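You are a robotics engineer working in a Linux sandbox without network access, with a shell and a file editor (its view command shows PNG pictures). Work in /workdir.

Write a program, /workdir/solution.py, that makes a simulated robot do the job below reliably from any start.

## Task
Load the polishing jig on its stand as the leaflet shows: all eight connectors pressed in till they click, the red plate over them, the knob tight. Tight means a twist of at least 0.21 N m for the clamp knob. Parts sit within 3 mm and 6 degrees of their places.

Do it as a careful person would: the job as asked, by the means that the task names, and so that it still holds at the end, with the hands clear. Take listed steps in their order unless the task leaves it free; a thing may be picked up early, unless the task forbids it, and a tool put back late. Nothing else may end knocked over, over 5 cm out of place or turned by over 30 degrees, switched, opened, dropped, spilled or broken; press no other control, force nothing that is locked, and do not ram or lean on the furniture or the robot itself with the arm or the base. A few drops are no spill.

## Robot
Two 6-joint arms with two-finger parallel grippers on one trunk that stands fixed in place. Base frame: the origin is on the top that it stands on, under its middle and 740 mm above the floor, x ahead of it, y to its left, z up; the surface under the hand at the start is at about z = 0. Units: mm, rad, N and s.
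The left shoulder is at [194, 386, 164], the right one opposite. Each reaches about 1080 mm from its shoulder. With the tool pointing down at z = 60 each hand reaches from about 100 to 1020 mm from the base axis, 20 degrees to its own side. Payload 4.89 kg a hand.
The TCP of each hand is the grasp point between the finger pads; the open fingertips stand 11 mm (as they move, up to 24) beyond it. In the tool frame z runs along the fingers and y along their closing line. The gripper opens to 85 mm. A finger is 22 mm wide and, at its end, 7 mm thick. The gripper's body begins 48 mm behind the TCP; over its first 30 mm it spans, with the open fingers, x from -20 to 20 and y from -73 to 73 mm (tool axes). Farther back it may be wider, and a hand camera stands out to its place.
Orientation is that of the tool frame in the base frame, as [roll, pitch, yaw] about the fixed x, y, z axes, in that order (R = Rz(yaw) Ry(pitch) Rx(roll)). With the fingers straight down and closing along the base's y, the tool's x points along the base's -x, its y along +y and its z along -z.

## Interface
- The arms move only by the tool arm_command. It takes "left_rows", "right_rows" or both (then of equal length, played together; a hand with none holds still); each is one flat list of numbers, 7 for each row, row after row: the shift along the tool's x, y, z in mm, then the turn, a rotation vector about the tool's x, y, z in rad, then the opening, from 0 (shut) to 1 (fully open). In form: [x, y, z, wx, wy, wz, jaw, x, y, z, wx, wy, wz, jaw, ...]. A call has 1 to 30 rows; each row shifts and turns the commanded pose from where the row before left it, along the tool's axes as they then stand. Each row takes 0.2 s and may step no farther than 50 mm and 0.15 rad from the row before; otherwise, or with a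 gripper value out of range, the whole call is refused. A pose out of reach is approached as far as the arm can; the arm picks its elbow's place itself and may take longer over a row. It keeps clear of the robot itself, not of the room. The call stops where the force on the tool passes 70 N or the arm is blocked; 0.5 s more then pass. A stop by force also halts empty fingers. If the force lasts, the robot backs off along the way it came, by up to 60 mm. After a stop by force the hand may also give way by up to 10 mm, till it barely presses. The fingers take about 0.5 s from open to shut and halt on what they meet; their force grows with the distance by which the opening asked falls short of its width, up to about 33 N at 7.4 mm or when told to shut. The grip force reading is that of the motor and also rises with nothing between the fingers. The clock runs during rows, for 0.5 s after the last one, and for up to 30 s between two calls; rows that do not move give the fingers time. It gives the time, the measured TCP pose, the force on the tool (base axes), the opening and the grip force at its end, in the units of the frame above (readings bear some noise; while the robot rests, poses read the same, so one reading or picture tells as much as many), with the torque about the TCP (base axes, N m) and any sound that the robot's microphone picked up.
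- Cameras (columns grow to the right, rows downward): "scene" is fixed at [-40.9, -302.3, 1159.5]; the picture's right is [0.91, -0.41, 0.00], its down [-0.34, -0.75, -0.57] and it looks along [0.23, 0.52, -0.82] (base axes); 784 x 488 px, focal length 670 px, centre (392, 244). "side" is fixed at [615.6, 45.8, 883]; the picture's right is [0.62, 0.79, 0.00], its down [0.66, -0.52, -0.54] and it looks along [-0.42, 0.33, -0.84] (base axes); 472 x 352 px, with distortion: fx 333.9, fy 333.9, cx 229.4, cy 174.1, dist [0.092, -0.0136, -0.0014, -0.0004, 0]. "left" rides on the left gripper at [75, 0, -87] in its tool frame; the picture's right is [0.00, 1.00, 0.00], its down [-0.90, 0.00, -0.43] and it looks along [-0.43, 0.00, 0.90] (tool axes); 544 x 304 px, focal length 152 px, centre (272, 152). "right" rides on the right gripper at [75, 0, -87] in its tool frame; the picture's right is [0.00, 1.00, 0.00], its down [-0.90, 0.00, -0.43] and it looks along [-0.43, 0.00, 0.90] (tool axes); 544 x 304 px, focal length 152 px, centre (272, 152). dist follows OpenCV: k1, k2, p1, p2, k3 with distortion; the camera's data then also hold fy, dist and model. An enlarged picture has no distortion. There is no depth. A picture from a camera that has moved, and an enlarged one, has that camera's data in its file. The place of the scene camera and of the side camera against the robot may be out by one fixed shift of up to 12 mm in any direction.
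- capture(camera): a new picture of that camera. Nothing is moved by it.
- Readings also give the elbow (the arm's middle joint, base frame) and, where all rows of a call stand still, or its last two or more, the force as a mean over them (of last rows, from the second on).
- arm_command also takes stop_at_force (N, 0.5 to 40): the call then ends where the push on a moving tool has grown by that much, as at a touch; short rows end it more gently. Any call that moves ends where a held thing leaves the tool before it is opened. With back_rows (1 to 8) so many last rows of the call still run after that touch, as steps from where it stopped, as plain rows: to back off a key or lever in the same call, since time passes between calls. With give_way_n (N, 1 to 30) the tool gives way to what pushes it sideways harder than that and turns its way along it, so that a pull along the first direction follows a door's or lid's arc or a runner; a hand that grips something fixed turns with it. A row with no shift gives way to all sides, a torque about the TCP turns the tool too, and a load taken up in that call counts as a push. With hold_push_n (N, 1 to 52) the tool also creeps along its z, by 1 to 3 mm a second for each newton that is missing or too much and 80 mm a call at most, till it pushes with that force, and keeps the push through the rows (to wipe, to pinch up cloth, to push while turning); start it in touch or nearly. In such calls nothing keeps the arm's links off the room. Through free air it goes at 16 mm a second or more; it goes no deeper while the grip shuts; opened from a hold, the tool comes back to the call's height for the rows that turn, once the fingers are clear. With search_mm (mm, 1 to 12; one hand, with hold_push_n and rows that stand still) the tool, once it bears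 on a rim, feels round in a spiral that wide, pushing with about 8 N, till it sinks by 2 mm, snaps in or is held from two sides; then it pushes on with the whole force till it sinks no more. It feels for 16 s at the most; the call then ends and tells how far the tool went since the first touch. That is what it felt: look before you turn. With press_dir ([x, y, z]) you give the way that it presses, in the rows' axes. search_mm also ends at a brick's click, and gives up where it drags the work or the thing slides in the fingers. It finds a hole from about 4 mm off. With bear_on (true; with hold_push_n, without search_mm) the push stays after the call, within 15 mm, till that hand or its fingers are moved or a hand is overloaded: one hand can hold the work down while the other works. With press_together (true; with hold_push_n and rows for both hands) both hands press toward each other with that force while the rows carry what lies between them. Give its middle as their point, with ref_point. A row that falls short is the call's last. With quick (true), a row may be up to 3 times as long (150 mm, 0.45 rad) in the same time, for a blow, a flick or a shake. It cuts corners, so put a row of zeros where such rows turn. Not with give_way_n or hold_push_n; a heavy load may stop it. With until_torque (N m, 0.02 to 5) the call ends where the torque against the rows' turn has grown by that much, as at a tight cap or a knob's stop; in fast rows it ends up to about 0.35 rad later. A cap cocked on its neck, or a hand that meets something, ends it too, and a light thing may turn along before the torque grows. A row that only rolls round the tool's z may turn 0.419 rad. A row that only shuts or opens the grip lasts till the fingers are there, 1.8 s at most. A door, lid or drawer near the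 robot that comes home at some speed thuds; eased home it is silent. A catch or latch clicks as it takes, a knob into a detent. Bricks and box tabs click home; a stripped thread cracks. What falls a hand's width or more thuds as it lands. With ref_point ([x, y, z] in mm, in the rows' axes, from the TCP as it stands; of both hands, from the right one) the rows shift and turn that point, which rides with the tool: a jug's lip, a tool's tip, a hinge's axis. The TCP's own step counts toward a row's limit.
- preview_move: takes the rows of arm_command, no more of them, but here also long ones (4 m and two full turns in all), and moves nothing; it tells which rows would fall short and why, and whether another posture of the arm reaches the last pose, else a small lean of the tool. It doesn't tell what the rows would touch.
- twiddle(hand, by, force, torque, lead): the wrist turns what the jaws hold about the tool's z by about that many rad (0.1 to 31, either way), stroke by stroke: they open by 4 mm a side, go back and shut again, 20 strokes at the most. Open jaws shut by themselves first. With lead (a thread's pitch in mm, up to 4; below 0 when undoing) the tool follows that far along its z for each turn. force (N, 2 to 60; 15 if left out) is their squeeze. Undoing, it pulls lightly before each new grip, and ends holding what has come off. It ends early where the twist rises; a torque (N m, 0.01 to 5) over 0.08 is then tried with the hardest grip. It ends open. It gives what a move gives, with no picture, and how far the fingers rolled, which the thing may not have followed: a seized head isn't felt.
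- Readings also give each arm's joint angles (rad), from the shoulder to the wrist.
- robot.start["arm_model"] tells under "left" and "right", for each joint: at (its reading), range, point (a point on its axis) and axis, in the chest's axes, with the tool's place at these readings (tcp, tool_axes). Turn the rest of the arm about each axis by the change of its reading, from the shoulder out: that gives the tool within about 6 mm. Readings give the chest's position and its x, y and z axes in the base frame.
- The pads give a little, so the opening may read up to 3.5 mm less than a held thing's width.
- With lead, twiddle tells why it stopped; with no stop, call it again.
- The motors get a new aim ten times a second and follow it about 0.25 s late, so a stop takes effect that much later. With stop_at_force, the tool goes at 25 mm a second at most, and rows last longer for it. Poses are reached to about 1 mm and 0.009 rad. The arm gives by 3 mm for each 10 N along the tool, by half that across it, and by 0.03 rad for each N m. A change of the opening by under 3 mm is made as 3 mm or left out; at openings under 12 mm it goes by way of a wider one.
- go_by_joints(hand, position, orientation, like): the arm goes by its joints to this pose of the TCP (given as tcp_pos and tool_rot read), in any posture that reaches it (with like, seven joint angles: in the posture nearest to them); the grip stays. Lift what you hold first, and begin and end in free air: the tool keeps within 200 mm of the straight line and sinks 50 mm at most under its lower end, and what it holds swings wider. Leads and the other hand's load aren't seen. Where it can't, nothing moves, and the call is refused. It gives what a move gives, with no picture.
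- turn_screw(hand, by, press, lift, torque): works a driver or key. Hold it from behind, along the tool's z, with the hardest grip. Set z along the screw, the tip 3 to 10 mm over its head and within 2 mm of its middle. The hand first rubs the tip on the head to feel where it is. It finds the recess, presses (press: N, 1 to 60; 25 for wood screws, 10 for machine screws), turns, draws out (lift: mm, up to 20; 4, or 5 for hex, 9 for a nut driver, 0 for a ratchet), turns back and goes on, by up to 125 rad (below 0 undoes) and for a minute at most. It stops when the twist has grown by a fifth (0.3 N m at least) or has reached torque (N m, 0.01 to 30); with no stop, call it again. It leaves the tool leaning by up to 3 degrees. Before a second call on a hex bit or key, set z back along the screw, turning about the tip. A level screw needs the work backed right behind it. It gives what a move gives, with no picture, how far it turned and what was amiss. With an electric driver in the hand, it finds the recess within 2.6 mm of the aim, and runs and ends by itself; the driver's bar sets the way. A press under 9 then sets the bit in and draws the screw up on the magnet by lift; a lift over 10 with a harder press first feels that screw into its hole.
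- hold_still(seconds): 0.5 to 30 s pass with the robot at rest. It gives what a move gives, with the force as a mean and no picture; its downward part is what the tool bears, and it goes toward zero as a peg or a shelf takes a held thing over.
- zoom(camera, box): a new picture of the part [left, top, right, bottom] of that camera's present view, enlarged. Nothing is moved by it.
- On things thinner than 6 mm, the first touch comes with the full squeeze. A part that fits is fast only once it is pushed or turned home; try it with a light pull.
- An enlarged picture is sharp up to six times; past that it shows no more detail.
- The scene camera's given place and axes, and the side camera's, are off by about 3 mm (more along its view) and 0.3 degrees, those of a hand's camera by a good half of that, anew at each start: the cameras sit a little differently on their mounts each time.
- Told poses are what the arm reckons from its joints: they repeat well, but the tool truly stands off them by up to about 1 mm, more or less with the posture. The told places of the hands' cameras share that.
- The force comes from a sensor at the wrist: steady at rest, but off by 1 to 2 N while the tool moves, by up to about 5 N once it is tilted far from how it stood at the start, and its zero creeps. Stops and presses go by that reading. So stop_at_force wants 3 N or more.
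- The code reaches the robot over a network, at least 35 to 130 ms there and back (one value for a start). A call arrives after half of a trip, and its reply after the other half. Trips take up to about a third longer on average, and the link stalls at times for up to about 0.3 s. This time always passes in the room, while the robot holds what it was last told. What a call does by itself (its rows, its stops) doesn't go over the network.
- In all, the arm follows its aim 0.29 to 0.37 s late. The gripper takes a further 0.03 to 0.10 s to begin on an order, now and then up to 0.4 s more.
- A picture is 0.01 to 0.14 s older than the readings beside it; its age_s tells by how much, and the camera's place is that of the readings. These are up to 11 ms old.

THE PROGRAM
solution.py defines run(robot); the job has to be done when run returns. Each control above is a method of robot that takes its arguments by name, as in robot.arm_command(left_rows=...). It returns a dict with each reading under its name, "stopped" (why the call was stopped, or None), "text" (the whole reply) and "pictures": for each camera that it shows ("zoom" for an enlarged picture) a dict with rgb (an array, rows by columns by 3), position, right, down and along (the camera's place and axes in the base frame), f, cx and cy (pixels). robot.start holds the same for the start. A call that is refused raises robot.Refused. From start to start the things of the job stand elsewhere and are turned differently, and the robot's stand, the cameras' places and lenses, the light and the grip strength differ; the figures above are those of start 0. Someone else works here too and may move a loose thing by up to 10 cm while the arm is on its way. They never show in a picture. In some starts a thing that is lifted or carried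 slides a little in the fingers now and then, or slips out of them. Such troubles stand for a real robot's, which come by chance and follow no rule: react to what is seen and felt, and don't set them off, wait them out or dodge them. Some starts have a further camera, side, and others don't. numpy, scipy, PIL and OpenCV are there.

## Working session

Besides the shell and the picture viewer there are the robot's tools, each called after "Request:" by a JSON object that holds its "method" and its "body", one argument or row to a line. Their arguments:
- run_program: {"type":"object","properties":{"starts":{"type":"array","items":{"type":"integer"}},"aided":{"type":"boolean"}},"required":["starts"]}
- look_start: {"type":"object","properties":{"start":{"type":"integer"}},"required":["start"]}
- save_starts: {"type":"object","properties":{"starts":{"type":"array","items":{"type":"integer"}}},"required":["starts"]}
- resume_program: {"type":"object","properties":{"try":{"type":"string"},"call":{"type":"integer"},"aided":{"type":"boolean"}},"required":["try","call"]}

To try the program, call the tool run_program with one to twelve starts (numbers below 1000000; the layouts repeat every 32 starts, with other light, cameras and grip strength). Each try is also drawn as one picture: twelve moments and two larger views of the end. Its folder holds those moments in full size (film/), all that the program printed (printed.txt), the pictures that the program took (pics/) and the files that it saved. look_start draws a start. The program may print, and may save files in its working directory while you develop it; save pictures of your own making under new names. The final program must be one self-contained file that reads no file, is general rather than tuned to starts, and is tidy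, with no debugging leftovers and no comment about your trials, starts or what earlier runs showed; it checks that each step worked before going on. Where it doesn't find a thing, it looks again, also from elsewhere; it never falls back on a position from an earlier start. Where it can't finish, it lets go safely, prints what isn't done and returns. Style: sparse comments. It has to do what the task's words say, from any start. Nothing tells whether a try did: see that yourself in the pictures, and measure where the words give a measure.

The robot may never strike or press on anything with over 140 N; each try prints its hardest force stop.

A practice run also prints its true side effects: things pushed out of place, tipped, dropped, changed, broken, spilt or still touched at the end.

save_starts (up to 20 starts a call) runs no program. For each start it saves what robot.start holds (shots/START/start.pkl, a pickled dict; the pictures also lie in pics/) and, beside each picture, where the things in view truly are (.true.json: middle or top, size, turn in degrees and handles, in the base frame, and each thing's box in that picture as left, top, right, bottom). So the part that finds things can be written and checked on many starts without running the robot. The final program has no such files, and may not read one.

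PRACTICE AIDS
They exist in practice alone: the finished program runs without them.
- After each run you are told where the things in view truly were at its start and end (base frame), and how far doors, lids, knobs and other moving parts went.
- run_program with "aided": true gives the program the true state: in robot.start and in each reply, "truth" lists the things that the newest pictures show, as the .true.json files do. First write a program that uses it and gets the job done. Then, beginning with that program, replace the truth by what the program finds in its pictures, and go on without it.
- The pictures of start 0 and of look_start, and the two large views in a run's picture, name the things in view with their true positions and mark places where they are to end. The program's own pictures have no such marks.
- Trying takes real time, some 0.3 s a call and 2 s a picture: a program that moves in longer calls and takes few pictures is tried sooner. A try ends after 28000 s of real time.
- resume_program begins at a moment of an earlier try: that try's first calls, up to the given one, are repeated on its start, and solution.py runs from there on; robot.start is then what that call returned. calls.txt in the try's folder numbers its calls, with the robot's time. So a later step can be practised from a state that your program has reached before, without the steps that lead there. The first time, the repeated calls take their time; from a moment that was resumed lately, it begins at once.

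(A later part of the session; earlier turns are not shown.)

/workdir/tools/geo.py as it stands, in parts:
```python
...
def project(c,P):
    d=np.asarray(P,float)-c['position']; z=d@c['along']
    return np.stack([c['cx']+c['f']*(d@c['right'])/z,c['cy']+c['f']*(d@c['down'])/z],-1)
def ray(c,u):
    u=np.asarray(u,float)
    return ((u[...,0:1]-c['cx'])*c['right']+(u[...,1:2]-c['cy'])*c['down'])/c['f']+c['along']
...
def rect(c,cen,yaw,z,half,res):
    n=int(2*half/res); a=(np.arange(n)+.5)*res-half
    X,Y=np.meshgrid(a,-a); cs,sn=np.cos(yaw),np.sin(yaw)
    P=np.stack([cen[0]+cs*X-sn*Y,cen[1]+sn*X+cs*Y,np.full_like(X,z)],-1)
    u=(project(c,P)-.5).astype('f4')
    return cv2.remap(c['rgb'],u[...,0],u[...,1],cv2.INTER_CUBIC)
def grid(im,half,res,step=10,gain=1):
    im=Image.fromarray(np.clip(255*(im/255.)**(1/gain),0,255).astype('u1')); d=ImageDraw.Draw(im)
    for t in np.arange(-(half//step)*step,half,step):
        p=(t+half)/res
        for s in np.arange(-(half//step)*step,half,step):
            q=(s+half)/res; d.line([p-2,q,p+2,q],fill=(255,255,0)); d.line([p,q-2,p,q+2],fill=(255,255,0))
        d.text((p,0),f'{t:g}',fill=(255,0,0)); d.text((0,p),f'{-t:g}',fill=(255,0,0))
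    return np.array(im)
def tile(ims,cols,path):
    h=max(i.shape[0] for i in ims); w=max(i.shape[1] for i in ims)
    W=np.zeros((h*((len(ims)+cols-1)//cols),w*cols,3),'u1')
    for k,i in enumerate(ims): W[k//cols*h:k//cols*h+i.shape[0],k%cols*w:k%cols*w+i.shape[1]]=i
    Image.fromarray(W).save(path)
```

View /workdir/out/m.png

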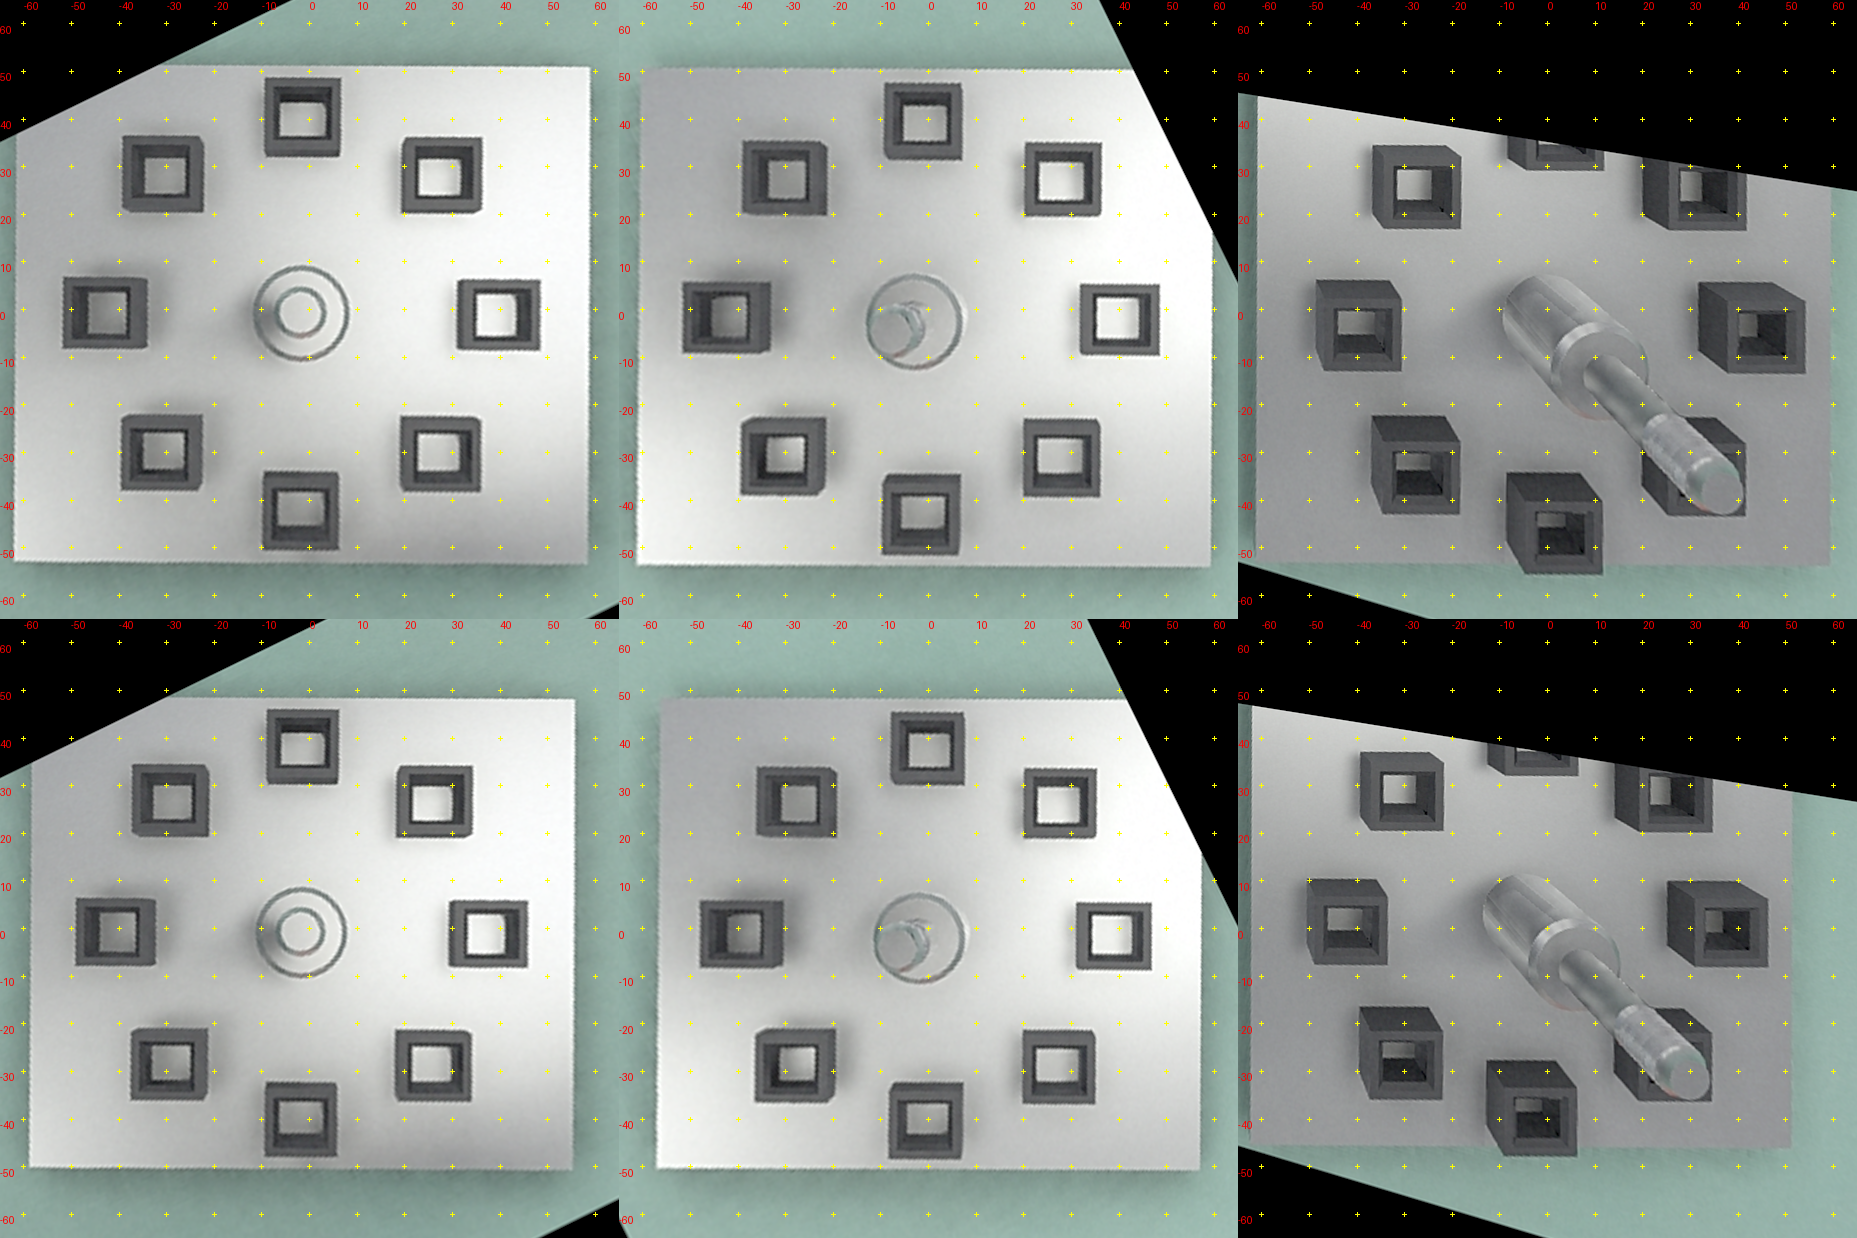

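```bash
cd /workdir; cat > /tmp/a.py <<'E'
import sys; sys.path.insert(0,'tools')
from geo import *
from scipy.spatial.transform import Rotation as Rot
np.set_printoptions(suppress=True,linewidth=200)
S=pickle.load(open('runs/005_start3/shots.pkl','rb'))
a=np.arcsin(0.4303)
M=np.array([[0,1,0],[-np.cos(a),0,-np.sin(a)],[-np.sin(a),0,np.cos(a)]]).T
last=None
A=[];B=[];B2=[]
for i,c in enumerate(S):
    if last is not None and np.allclose(last,c['position'],atol=.5): continue
    last=c['position']
    Rc=np.array([c['right'],c['down'],c['along']]).T
    dp=c['position']-c['p']-c['R']@[75,0,-87.4]; dr=Rot.from_matrix(Rc@(c['R']@M).T).as_rotvec()*1e3
    print(i,np.round(c['p']),np.round(np.degrees(np.arctan2(c['R'][1,0],c['R'][0,0]))),np.round(dp,2),np.round(dr,1))
    A.append(np.hstack([np.eye(3),c['R']])); B.append(dp); B2.append(dr)
A=np.vstack(A)
for b in (B,B2):
    b=np.concatenate(b); x=np.linalg.lstsq(A,b,rcond=None)[0]; print(np.round(x,2),np.std(A@x-b))
E
python3 /tmp/a.py
```

```text
0 [304. 702. 128.] 180.0 [ 0.17 -1.48  0.05] [-2.7 -0.   0.5]
2 [228. 647. 127.] 90.0 [ 0.53 -1.3  -0.1 ] [-2.   0.2 -0.4]
4 [227. 649. 127.] 86.0 [ 0.28 -1.33  0.1 ] [-1.8  0.  -1.1]
6 [229. 648. 127.] 86.0 [ 0.47 -1.17 -0.19] [-2.7 -1.1 -0.1]
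8 [230. 649. 127.] 85.0 [ 0.3  -1.5   0.09] [-1.7 -0.8  0.4]
10 [210. 630. 133.] 144.0 [ 0.3  -1.34  0.05] [-1.6 -0.1 -1.5]
12 [448. 670. 118.] 180.0 [-0.13 -1.18  0.35] [-1.6 -0.6 -0.1]
13 [374. 615. 118.] 90.0 [ 0.18 -1.54  0.18] [-1.9 -1.3  0.1]
14 [374. 725. 117.] -90.0 [ 0.69 -1.28  0.25] [-1.7 -0.6 -0.9]
15 [372. 777. 125.] 63.0 [ 0.45 -1.28  0.09] [-2.1  0.1 -0.7]
16 [371. 775. 125.] 63.0 [ 0.19 -1.43 -0.02] [-1.7 -0.9 -0.4]
17 [360. 756. 124.] 64.0 [ 0.44 -1.54 -0.06] [-1.6  0.4 -1.4]
18 [299. 577.  98.] -90.0 [ 0.18 -1.33  0.15] [-2.  -0.9 -0. ]
19 [255. 497. 168.] -90.0 [ 0.28 -1.4  -0.1 ] [-2.  -1.5  0.2]
21 [255. 466. 168.] 14.0 [ 0.61 -1.32  0.05] [-0.6 -0.8 -0.2]
23 [266. 513. 140.] 57.0 [ 0.37 -1.17  0.05] [-1.9 -0.6 -0.5]
25 [265. 509. 140.] 57.0 [ 0.15 -1.05  0.26] [-1.7 -1.6 -0.6]
27 [263. 508. 140.] 58.0 [-0.16 -1.14  0.02] [-1.4 -1.4  1.4]
29 [312. 290. 137.] -90.0 [ 0.28 -1.51  0.18] [-1.5 -0.7 -0.6]
31 [313. 218. 115.] -90.0 [ 0.37 -1.51  0.28] [-0.2  0.9 -0.5]
33 [366. 192. 137.] -60.0 [ 0.27 -1.36 -0.24] [-0.4  0.2  0.4]
35 [350. 301. 200.] 180.0 [ 0.27 -1.38  0.35] [-0.8 -0.2 -0.2]
[ 0.3  -1.35  0.25  0.09 -0.03  0.16] 0.15839481800578897
[-1.6  -0.55 -0.92 -0.03 -0.12 -0.67] 0.6250050864302349
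```

```bash
cd /workdir; cat > /tmp/a.py <<'E'
import sys; sys.path.insert(0,'tools')
from geo import *
ims=[]
for s in range(32):
    d=pickle.load(open(f'shots/{s}/start.pkl','rb'))
    for h in ('left',):
        im=d['pictures'][h]['rgb']
        im=np.hstack([im[168:200,195:225],im[168:200,319:349]])
        im=cv2.resize(im,None,fx=7,fy=7,interpolation=cv2.INTER_CUBIC)
        im[7*7,:]=(255,255,0); im[:,21*7]=(255,255,0); im[:,39*7]=(255,255,0)
        ims.append(im)
tile(ims[:16],4,'out/m.png')
E
python3 /tmp/a.py
```

```text
(no output)
```

View /workdir/out/m.png

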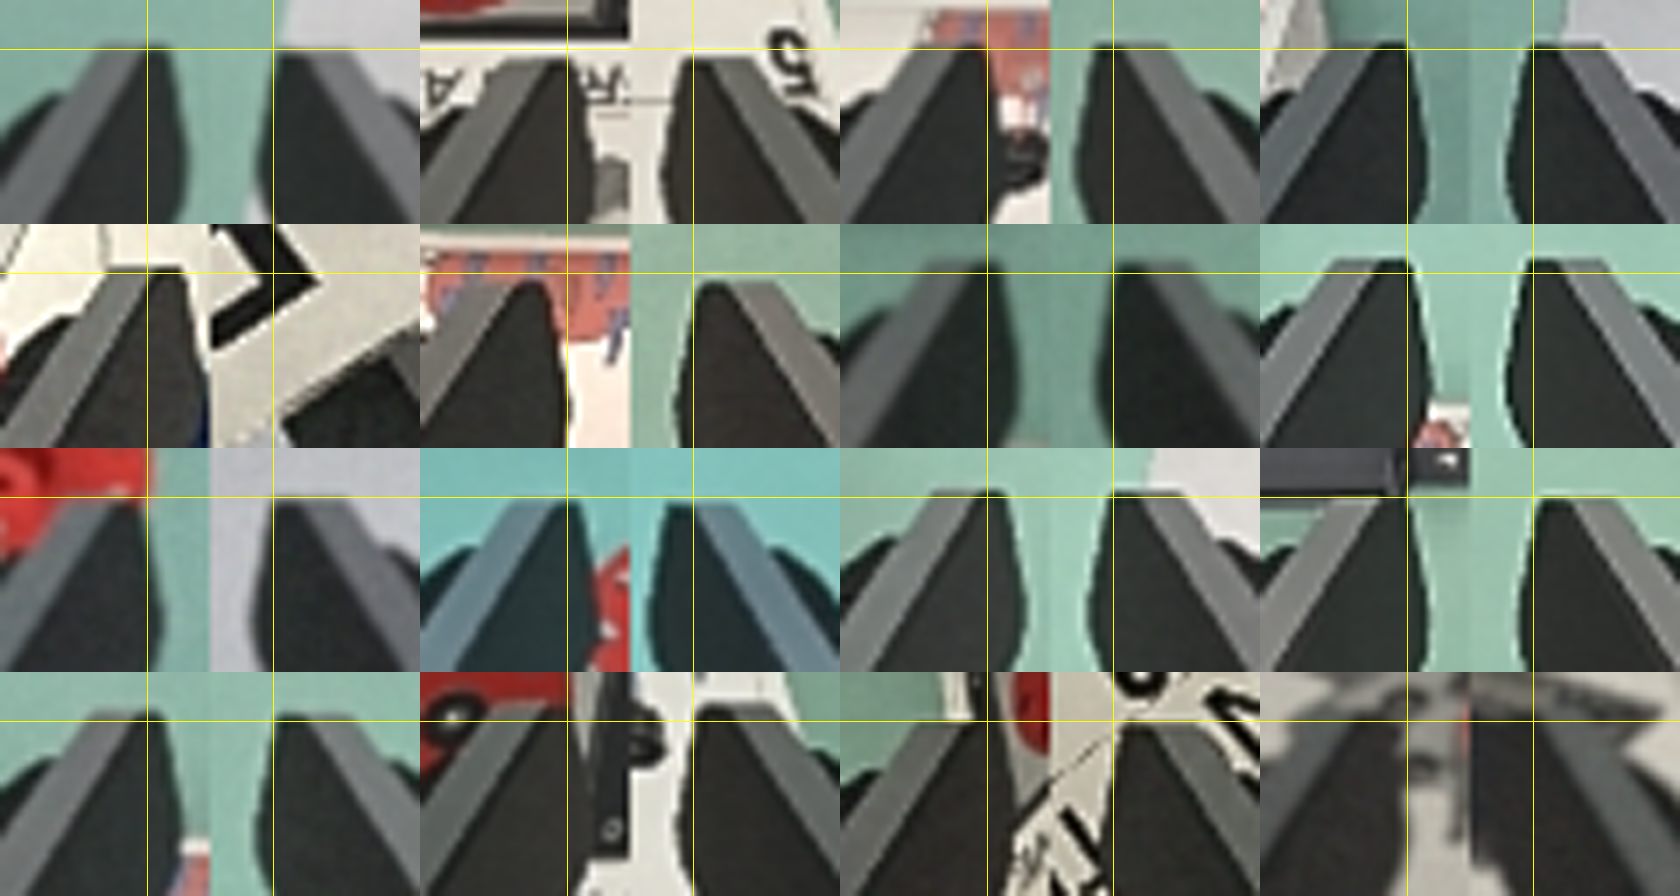

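```bash
cd /workdir; cat > /tmp/a.py <<'E'
import sys; sys.path.insert(0,'tools')
from geo import *
S=pickle.load(open('runs/005_start3/shots.pkl','rb'))
for c in S: c['position']=c['position']-[.3,-1.35,.1]
tile([grid(rect(S[i],[252,472],np.radians(90),z,95,.3),95,.3,gain=1.8) for i,z in((19,3),(21,3),(23,3),(19,30),(21,30),(23,30))],3,'out/m.png')
E
python3 /tmp/a.py
```

```text
(no output)
```

View /workdir/out/m.png

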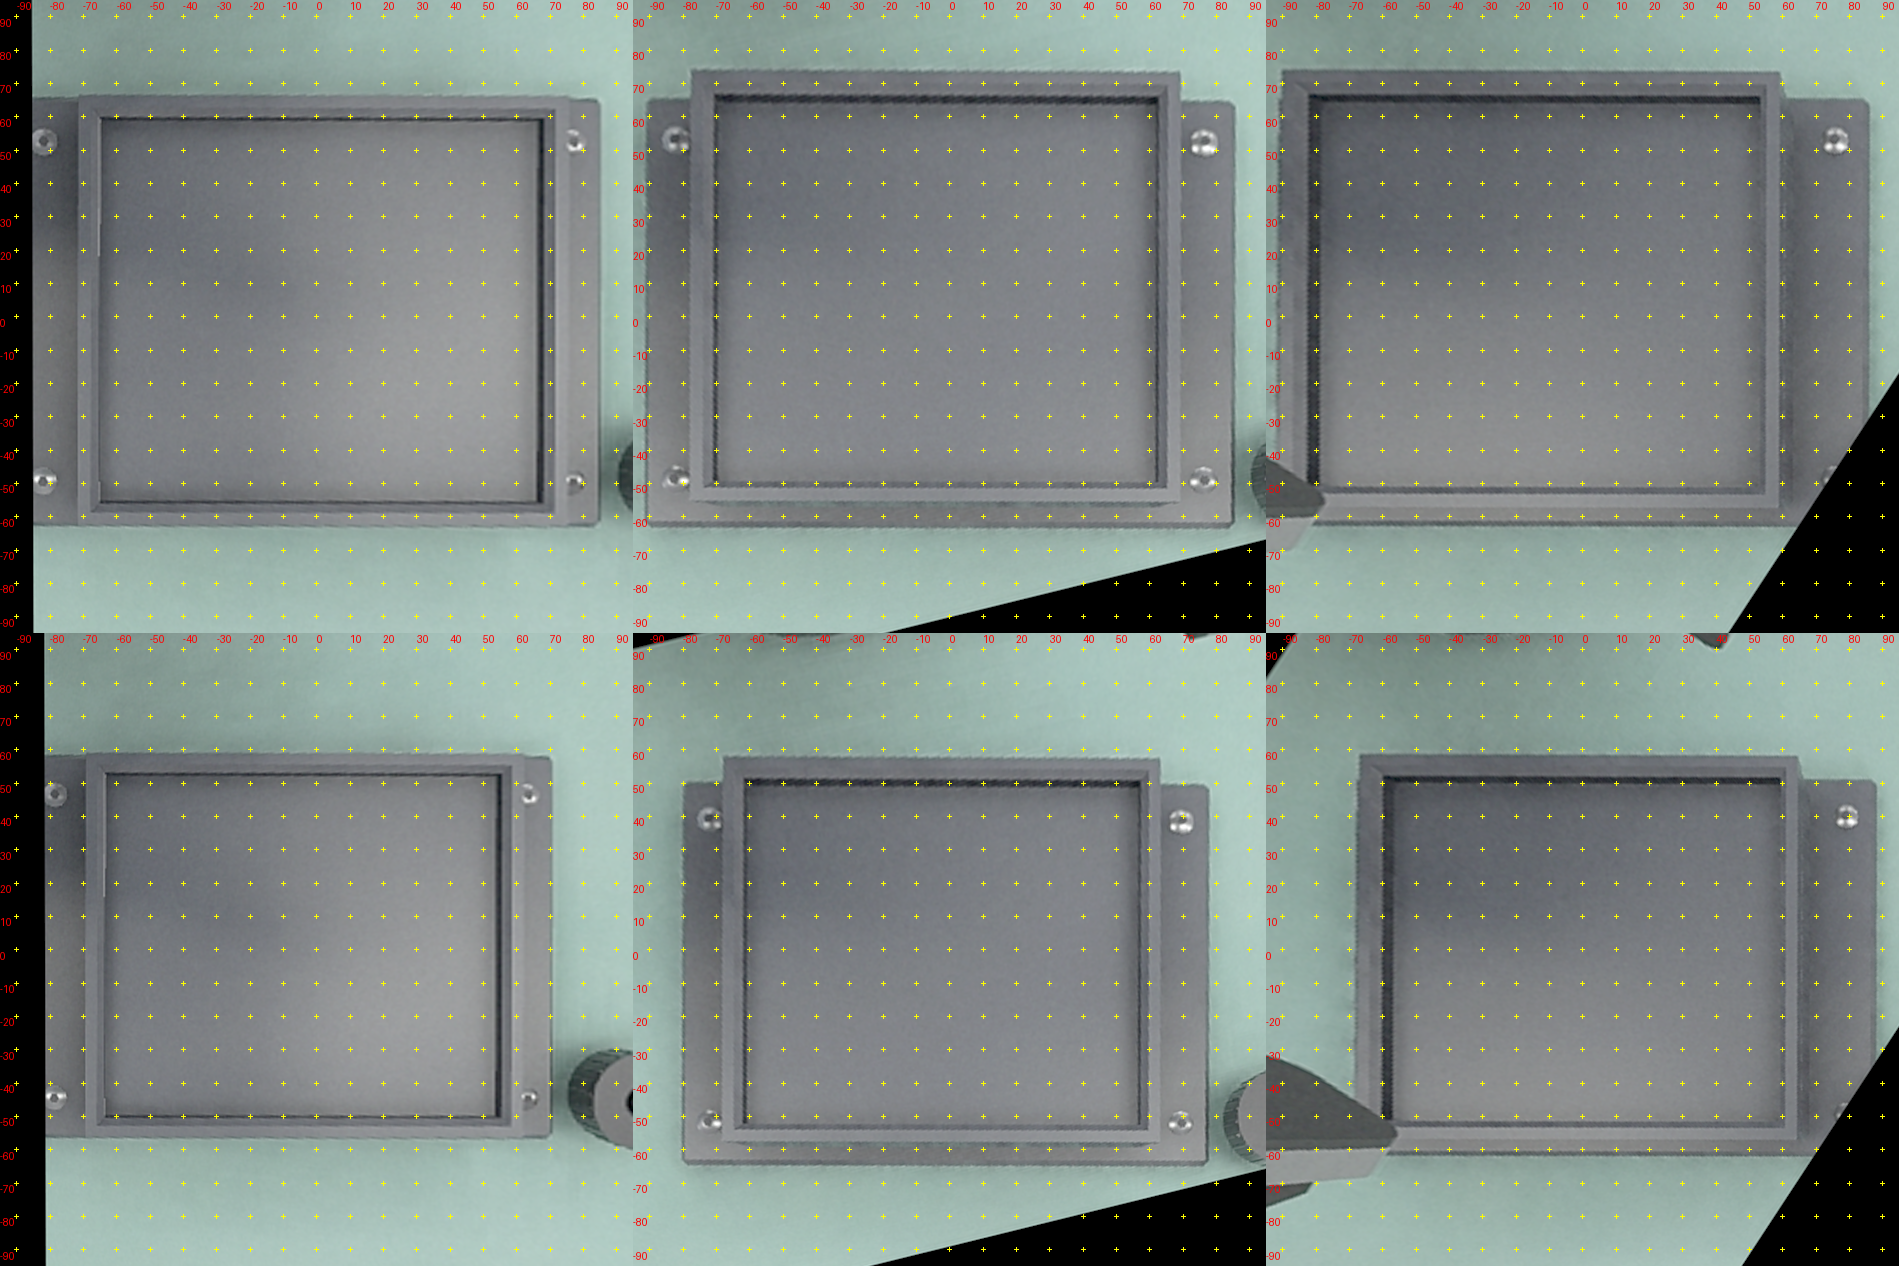

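```bash
cd /workdir; cat >> tools/geo.py <<'E'
def side(c,cen,zc,half,res):
    n=int(2*half/res); a=(np.arange(n)+.5)*res-half
    X,Z=np.meshgrid(a,-a); d=np.array(cen[:2])-c['position'][:2]; d/=np.linalg.norm(d)
    P=np.stack([cen[0]+d[1]*X,cen[1]-d[0]*X,zc+Z],-1)
    u=(project(c,P)-.5).astype('f4')
    return cv2.remap(c['rgb'],u[...,0],u[...,1],cv2.INTER_CUBIC)
E
cat > /tmp/a.py <<'E'
import sys; sys.path.insert(0,'tools')
from geo import *
S=pickle.load(open('runs/005_start3/shots.pkl','rb'))
for c in S: c['position']=c['position']-[.3,-1.35,.1]
h=np.radians(-122); cs,sn=np.cos(h),np.sin(h)
con=lambda a,b:[313+cs*a-sn*b,234+sn*a+cs*b]
ims=[grid(side(S[10],[228,702],40,40,.13),40,.13,5,1.4),
 grid(side(S[33],con(15,24),40,40,.13),40,.13,5,1.4),
 grid(side(S[16],[299,577],10,20,.065),20,.065,5,2.2),
 grid(side(S[15],[374,670],10,30,.0975),30,.0975,5,1.4),
 grid(rect(S[12],[374,670],np.radians(-83),4,55,.179),55,.179),
 grid(rect(S[29],[313,234],h,25,70,.228),70,.228)]
tile(ims,3,'out/m.png')
E
python3 /tmp/a.py
```

```text
(no output)
```

View /workdir/out/m.png

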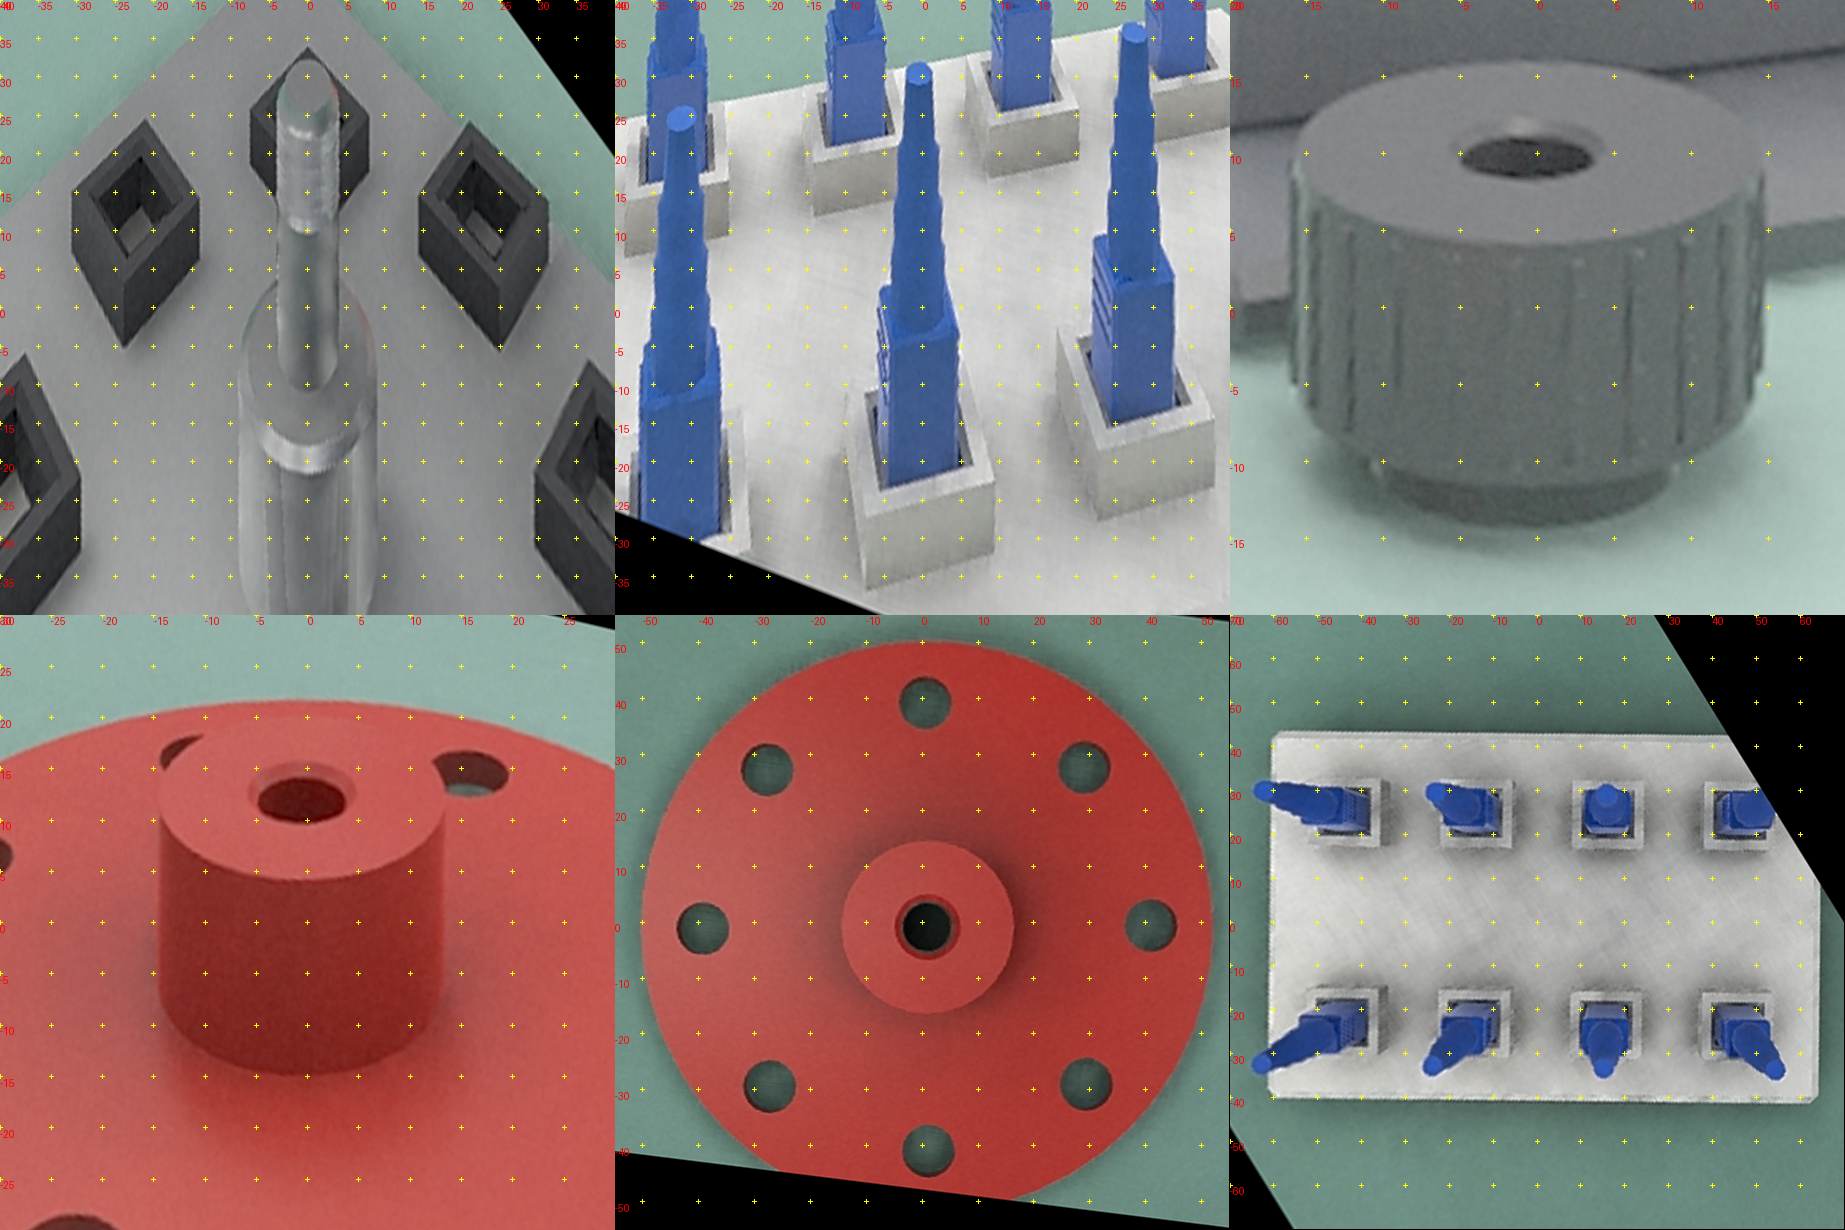

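```bash
cd /workdir; mkdir -p src; cat > src/00_head.py <<'E'
"""Loads the polishing jig: jig on its stand, eight connectors, the red plate, the knob."""
from dataclasses import dataclass, replace

import cv2
import numpy as np
from scipy.spatial.transform import Rotation

PI = np.pi


def wrap(angle, period=2 * PI):
    return (angle + period / 2) % period - period / 2


def turn(vector):
    return Rotation.from_rotvec(vector).as_matrix()


def pose(position, rotation=np.eye(3)):
    T = np.eye(4)
    T[:3, :3], T[:3, 3] = rotation, position
    return T


def upright(x, y, z, yaw=0.0):
    return pose([x, y, z], turn([0, 0, yaw]))


def downward(x, y, z, yaw):
    return pose([x, y, z], turn([0, 0, yaw]) @ turn([PI, 0, 0]))


def apply(T, points):
    return np.asarray(points, float) @ T[:3, :3].T + T[:3, 3]


def yaw_of(T):
    return np.arctan2(T[1, 0], T[0, 0])


def lean_of(T):
    return np.arccos(min(1.0, abs(T[2, 2])))


def nudged(T, step):
    """T shifted by step[:3] and turned about its own origin by step[3:], in the outer axes."""
    return pose(T[:3, 3] + step[:3], turn(step[3:]) @ T[:3, :3])


inv = np.linalg.inv
E
cat > src/10_shapes.py <<'E'


# ---------------------------------------------------------------- shapes

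MAT, DARK, METAL, WHITE, RED, BLUE, UNKNOWN, HOLE = range(8)
COLOURS = np.array([[115, 160, 135], [55, 55, 60], [150, 150, 150], [210, 210, 205],
                    [190, 45, 40], [40, 75, 170], [0, 0, 0]], float)


def box(sx, sy, z0, z1, colour, at=(0, 0)):
    ring = np.array([[1, 1], [-1, 1], [-1, -1], [1, -1]]) * [sx / 2, sy / 2] + at
    return np.c_[ring, np.full(4, z0)], np.c_[ring, np.full(4, z1)], colour


def rod(diameter, z0, z1, colour, at=(0, 0), top=None):
    n = 12 if diameter < 12 else 24 if diameter < 50 else 48
    angles = np.arange(n) * 2 * PI / n
    ring = np.c_[np.cos(angles), np.sin(angles)] / (1 + np.cos(PI / n))
    return (np.c_[ring * diameter + at, np.full(n, z0)],
            np.c_[ring * (top or diameter) + at, np.full(n, z1)], colour)


class Shape:
    """Convex solids of one colour each; those coloured HOLE are cut out of the others."""

    def __init__(self, *solids):
        normals, offsets, self.first, ends, faces, rims = [], [], [], [], [], []
        for low, high, colour in solids:
            n, k = len(low), len(normals)
            self.first.append(k)
            sides = np.cross(np.roll(low, -1, 0) - low, high - low)
            sides /= np.linalg.norm(sides, axis=1)[:, None]
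            normals += [*sides, [0, 0, -1], [0, 0, 1]]
            offsets += [*(sides * low).sum(1), -low[0, 2], high[0, 2]]
            for i in range(n):
                j = (i + 1) % n
                ends += [(low[i], low[j]), (high[i], high[j]), (low[j], high[j])]
                faces += [(k + i, k + n), (k + i, k + n + 1), (k + i, k + j)]
                rims += [colour == HOLE] * 3
        self.normals, self.offsets = np.array(normals, float), np.array(offsets, float)
        self.ends, self.faces, self.rims = np.array(ends), np.array(faces), np.array(rims)
        self.colours = np.array([s[2] for s in solids])
        self.corners = self.ends[:, 0]

    def cast(self, eye, rays):
        """Depth and colour of the first surface along each ray."""
        slope = rays @ self.normals.T + 1e-12
        depth = (self.offsets - self.normals @ eye) / slope
        enter = np.maximum.reduceat(np.where(slope < 0, depth, -np.inf), self.first, axis=1)
        leave = np.minimum.reduceat(np.where(slope > 0, depth, np.inf), self.first, axis=1)
        solid = self.colours != HOLE
        start = enter[:, solid]
        for h in np.flatnonzero(~solid):
            inside = (enter[:, [h]] <= start + 1e-3) & (start < leave[:, [h]])
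            start = np.where(inside, leave[:, [h]], start)
        start = np.where((start < leave[:, solid] - 1e-3) & (start > 0), start, np.inf)
        return start.min(1), self.colours[solid][start.argmin(1)]

    def outline(self, eye, spacing):
        """Points on the edges that may bound a colour as seen from eye, with their directions."""
        facing = self.normals @ eye > self.offsets
        ends = self.ends[(facing[self.faces[:, 0]] != facing[self.faces[:, 1]]) | self.rims]
        along = ends[:, 1] - ends[:, 0]
        length = np.linalg.norm(along, axis=1)
        count = np.maximum(1, np.round(length / spacing)).astype(int)
        edge = np.repeat(np.arange(len(ends)), count)
        share = np.concatenate([(np.arange(n) + 0.5) / n for n in count])
        return ends[edge, 0] + along[edge] * share[:, None], (along / length[:, None])[edge]
E
cat > src/20_fit.py <<'E'


# ---------------------------------------------------------------- pictures

class View:
    """A picture with its camera; blind lists the (shape, pose) that hide parts of it."""

    def __init__(self, picture, frame=None, blind=()):
        self.rgb, self.blind = picture["rgb"], list(blind)
        self.f, self.centre = picture["f"], np.array([picture["cx"], picture["cy"]])
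        self.frame = told_frame(picture) if frame is None else frame
        self.size = np.array(self.rgb.shape[1::-1])
        self.smooth = cv2.GaussianBlur(self.rgb.astype(np.float32), (0, 0), 0.8)

    @property
    def eye(self):
        return self.frame[:3, 3]

    def project(self, points):
        local = apply(inv(self.frame), points)
        return self.centre + self.f * local[..., :2] / np.maximum(local[..., 2:], 1e-3)

    def rays(self, pixels):
        local = np.c_[(pixels - self.centre) / self.f, np.ones(len(pixels))]
        return local @ self.frame[:3, :3].T

    def shows(self, pixels, margin=0):
        return ((pixels > margin) & (pixels < self.size - margin)).all(-1)

    def sample(self, pixels, image=None):
        grid = np.clip(pixels - 0.5, -9, 9999).astype(np.float32)
        return cv2.remap(self.smooth if image is None else image, grid[..., 0], grid[..., 1],
                         cv2.INTER_LINEAR, borderMode=cv2.BORDER_REPLICATE)

    def expected(self, pixels, things):
        """The colour that things, standing on the mat, would give at each pixel."""
        rays = self.rays(pixels)
        nearest, seen = np.full(len(rays), np.inf), np.full(len(rays), MAT)
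        for shape, T in [*things, *self.blind]:
            depth, colour = shape.cast(apply(inv(T), self.eye), rays @ T[:3, :3])
            seen = np.where(depth < nearest, colour, seen)
            nearest = np.minimum(depth, nearest)
        return seen, nearest


def told_frame(picture):
    axes = np.c_[picture["right"], picture["down"], picture["along"]]
    return pose(picture["position"], Rotation.from_matrix(axes).as_matrix())


STEP = 0.5


class Edges:
    """Where a shape should show colour borders in a view, and the picture's contrast across them."""

    def __init__(self, view, shape, T, others, reach):
        scale = view.f / apply(inv(view.frame), T[:3, 3])[2]
        points, along = shape.outline(apply(inv(T), view.eye), 5 / scale)
        pixels = view.project(apply(T, points))
        tangent = view.project(apply(T, points + 0.1 * along)) - pixels
        stretch = np.linalg.norm(tangent, axis=1)
        normal = tangent[:, ::-1] * [1, -1] / (stretch[:, None] + 1e-9)
        keep = view.shows(pixels, 4) & (stretch > 0.02 * scale)
        points, pixels, normal = points[keep], pixels[keep], normal[keep]

        across = np.array([-2, -0.1, 0.1, 2])[:, None, None]
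        seen, depth = view.expected((pixels + across * normal).reshape(-1, 2), [(shape, T), *others])
        seen, depth = seen.reshape(4, -1), depth.reshape(4, -1)
        own = apply(inv(view.frame), apply(T, points))[:, 2]
        keep = ((seen[0] == seen[1]) & (seen[2] == seen[3]) & (seen[1] != seen[2])
                & (seen != UNKNOWN).all(0) & (depth[1:3].min(0) > own - 1.5))
        self.view, self.points, self.normal = view, points[keep], normal[keep]
        self.pixels, self.sides = pixels[keep], seen[1:3, keep].T

        change = COLOURS[self.sides[:, 1]] - COLOURS[self.sides[:, 0]]
        weight = change - 0.85 * change.mean(1, keepdims=True)
        weight /= (weight * change).sum(1, keepdims=True)
        self.half = int(max(3, reach * scale) / STEP)
        offsets = np.arange(-self.half - 2, self.half + 3) * STEP
        grid = self.pixels[:, None] + offsets[:, None] * self.normal[:, None]
        aside = self.normal[:, None, ::-1] * [1, -1]
        self.contrast = np.zeros((len(grid), 2 * self.half + 1))
        self.brighter = np.zeros(len(grid))
        if len(grid):
            colour = sum(view.sample(grid + k * aside) for k in (-1.5, 0, 1.5)) / 3
            rise = colour[:, 4:] - colour[:, :-4]
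            self.contrast = np.einsum("nkc,nc->nk", rise, weight)
            self.brighter = np.tanh(rise[:, self.half].mean(1) / 10)

    def shift(self, T):
        return ((self.view.project(apply(T, self.points)) - self.pixels) * self.normal).sum(1)

    def slopes(self, T, axes):
        steps = np.diag([0.1] * 3 + [1e-3] * 3)[axes]
        return np.stack([self.shift(nudged(T, s)) / s.sum() for s in steps], 1)

    def peaks(self):
        """The offset in pixels of the strongest border across each point, and whether it is clear."""
        n = np.arange(len(self.contrast))
        best = self.contrast[:, 1:-1].argmax(1) + 1
        a, b, c = (self.contrast[n, best + k] for k in (-1, 0, 1))
        fine = np.clip(0.5 * (a - c) / np.minimum(a - 2 * b + c, -1e-9), -1, 1)
        return (best + fine - self.half) * STEP, (b > 0.07) & (b >= a) & (b >= c)


@dataclass
class Fit:
    T: np.ndarray
    score: float
    count: int


def fit(views, shape, T, others=(), reach=5.0, swing=0.1, loose=(3, 3, 1, 0, 0, 0.3)):
    """Moves a shape onto its edges in the views, searching reach mm and swing rad round T.

    loose gives how far each of the six ways to move is to be expected (0: not at all);
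    score is the share of the shape's edges that were found in the end.
    """
    loose = np.array(loose, float)
    if reach:
        T = coarse_fit(views, shape, T, others, reach, swing)
    start, axes = T, np.flatnonzero(loose)
    score, count = 0.0, 0
    for width in (2.0, 1.2, 0.8, 0.6):
        edges = [Edges(view, shape, T, others, 0.8) for view in views]
        count = sum(len(e.points) for e in edges)
        if count < 12:
            return Fit(T, 0.0, count)
        offset, clear = (np.concatenate(x) for x in zip(*(e.peaks() for e in edges)))
        # The last unknown is how far bright areas bleed into dark ones.
        slopes = np.vstack([np.c_[e.slopes(T, axes), e.brighter] for e in edges])
        moved = np.r_[T[:3, 3] - start[:3, 3],
                      Rotation.from_matrix(T[:3, :3] @ start[:3, :3].T).as_rotvec()]
        prior = np.diag(1 / np.r_[loose[axes], 0.3] ** 2)
        step = np.zeros(len(axes) + 1)
        for _ in range(5):
            weight = clear / (1 + ((offset - slopes @ step) / width) ** 2) ** 2
            step = np.linalg.solve(slopes.T * weight @ slopes + prior,
                                   slopes.T * weight @ offset - prior @ np.r_[moved[axes], 0])
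        T = nudged(T, np.eye(6)[:, axes] @ step[:-1])
        score = np.mean(clear & (np.abs(offset - slopes @ step) < 1.2))
    return Fit(T, float(score), count)


def coarse_fit(views, shape, T, others, reach, swing):
    """The shift in x and y and the turn about z, on a grid, that put the most edges on borders."""
    radius = np.abs(shape.corners[:, :2]).max()
    shifts = np.linspace(-reach, reach, 21)
    swings = np.linspace(-swing, swing, 2 * int(min(7, swing * radius / 0.7)) + 1)
    swings -= swings.mean()
    grid = np.stack(np.meshgrid(shifts, shifts, swings), -1).reshape(-1, 3)
    votes = -1e-3 * np.abs(grid).sum(1)
    for view in views:
        edges = Edges(view, shape, T, others, 1.5 * reach + swing * radius)
        if len(edges.points):
            strength = cv2.blur(np.clip(edges.contrast, 0, 0.25), (5, 1))
            index = np.rint(edges.slopes(T, [0, 1, 5]) @ grid.T / STEP).astype(int) + edges.half
            votes += np.take_along_axis(strength, np.clip(index, 0, 2 * edges.half), 1).sum(0)
    dx, dy, dyaw = grid[votes.argmax()]
    return nudged(T, np.array([dx, dy, 0, 0, 0, dyaw]))
E
cat > tools/ba.py <<'E'
import sys,pickle; sys.path.insert(0,'tools')
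for f in('00_head','10_shapes','20_fit'): exec(open(f'src/{f}.py').read())
from geo import tile
np.set_printoptions(suppress=True,linewidth=200,precision=2)
PORTS=[(40*np.cos(k*PI/4),40*np.sin(k*PI/4)) for k in range(8)]
SOCK=[(a,b) for b in(24,-24) for a in(-45,-15,15,45)]
def jig(g): return Shape(box(g['jx'],g['jy'],0,g['jt'],METAL),rod(18,8,32.5,METAL),rod(8,32,69,METAL),*[box(g['px'],g['py'],g['jt'],g['pz'],DARK,np.array(p)*g['pr']/40) for p in PORTS],*[box(g['hx'],g['hy'],g['jt']+.001,20,HOLE,np.array(p)*g['pr']/40) for p in PORTS])
def plate(g): return Shape(rod(g['pd'],0,g['pt'],RED),rod(28,4,22,RED),*[rod(g['ph'],-1,6,HOLE,np.array(p)*g['phr']/40) for p in PORTS])
def stand(g): return Shape(box(g['fx'],g['fy'],0,g['ft'],DARK),box(g['sx'],g['sy'],3,g['sz'],DARK))
def knob(g): return Shape(rod(g['kd'],g['kz'],20,DARK),rod(20,0,5,DARK))
def conn(g,at=(0,0),z=0): return [box(g['cx'],g['cy'],z,z+g['cz'],BLUE,at),rod(g['b0'],z+25,z+55,BLUE,at,g['b1'])]
def holder(g): return Shape(box(g['ox'],g['oy'],0,g['oz'],WHITE),*[box(16,14.6,16,25,WHITE,p) for p in SOCK],*[s for p in SOCK for s in conn(g,p,16)])
G=dict(jx=120,jy=104,jt=8,px=15.4,py=14,pz=17,pr=40,hx=9.4,hy=8,pd=102,pt=4,ph=9.2,phr=40,fx=176,fy=126,ft=4,sx=131,sy=115,sz=30,kd=29.4,kz=5,cx=9,cy=7.6,cz=25,b0=7.4,b1=3.6,ox=132,oy=88,oz=16)
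def draw(v,shape,T,others=(),sc=1):
    e=Edges(v,shape,T,others,.8); o,c=e.peaks(); im=cv2.resize(v.rgb,None,fx=sc,fy=sc)
    for p,k,oo in zip(e.pixels,c,o): cv2.circle(im,tuple(np.round((p*sc-.5)*8).astype(int)),6,(255,255,0) if k and abs(oo)<1.2 else (255,0,255),-1,cv2.LINE_AA,3)
    return im
if __name__=='__main__':
    S=pickle.load(open('runs/005_start3/shots.pkl','rb'))
    def V(i):
        F=told_frame(S[i]); return View(S[i],nudged(F,-np.array([.3,-1.35,.1,-1.6e-3,-.55e-3,-.3e-3])))
    O={'jig':(jig,upright(228,702,0,np.radians(64)),[0,1,2,3,10,11]),'plate':(plate,upright(374,670,0,np.radians(-83)),[12,13,14,15]),'stand':(stand,upright(249,468,0,PI/2),[19,21,22]),'knob':(knob,upright(299,577,0,0),[18,16]),'holder':(holder,upright(313,234,0,np.radians(-122)),[29,30,31,32,33,34])}
    ims=[]
    import time
    for n,(f,T,idx) in O.items():
        for i in idx:
            t=time.time(); r=fit([V(i)],f(G),T,loose=(3,3,1 if n!='knob' else 0,0,0,.3 if n!='knob' else 0)); print(n,i,r.T[:3,3],round(np.degrees(yaw_of(r.T)),2),round(r.score,2),r.count,round(time.time()-t,2))
            if i in(0,10,12,15,19,21,18,31,34): ims.append(draw(V(i),f(G),r.T))
    tile(ims,3,'out/m.png')
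E
python3 tools/ba.py
```

```text
jig 0 [227.79 701.85   1.07] 63.74 1.0 394 0.12
jig 1 [227.76 701.84   0.96] 63.76 0.95 484 0.1
jig 2 [228.75 702.43   0.77] 63.73 1.0 367 0.07
jig 3 [228.75 702.44   0.66] 63.7 0.99 463 0.09
jig 10 [228.14 702.36   0.6 ] 63.75 0.85 482 0.1
jig 11 [227.88 702.38   0.76] 63.73 0.76 401 0.09
plate 12 [373.16 669.43   0.45] -82.43 0.92 145 0.04
plate 13 [374.14 669.87   0.5 ] -82.65 0.95 152 0.04
plate 14 [374.24 668.91   0.64] -82.58 0.94 150 0.04
plate 15 [374.67 669.69   0.09] -82.24 0.94 242 0.06
stand 19 [250.8  468.66   1.16] 89.88 0.93 128 0.01
stand 21 [252.06 469.72   0.45] 89.87 0.95 182 0.02
stand 22 [252.07 469.71   0.52] 89.95 0.94 134 0.02
knob 18 [300.01 576.53   0.  ] 0.0 0.39 156 0.01
knob 16 [299.69 577.46   0.  ] 5.73 0.28 144 0.01
holder 29 [312.97 233.12  -0.59] -122.59 0.85 349 0.07
holder 30 [312.92 233.21  -0.51] -122.6 0.71 380 0.08
holder 31 [313.19 233.45  -0.95] -122.59 0.87 379 0.08
holder 32 [313.21 233.45  -0.76] -122.55 0.65 525 0.11
holder 33 [313.37 233.21  -0.66] -122.45 0.71 614 0.14
holder 34 [313.31 233.29  -0.88] -122.43 0.63 430 0.1
```

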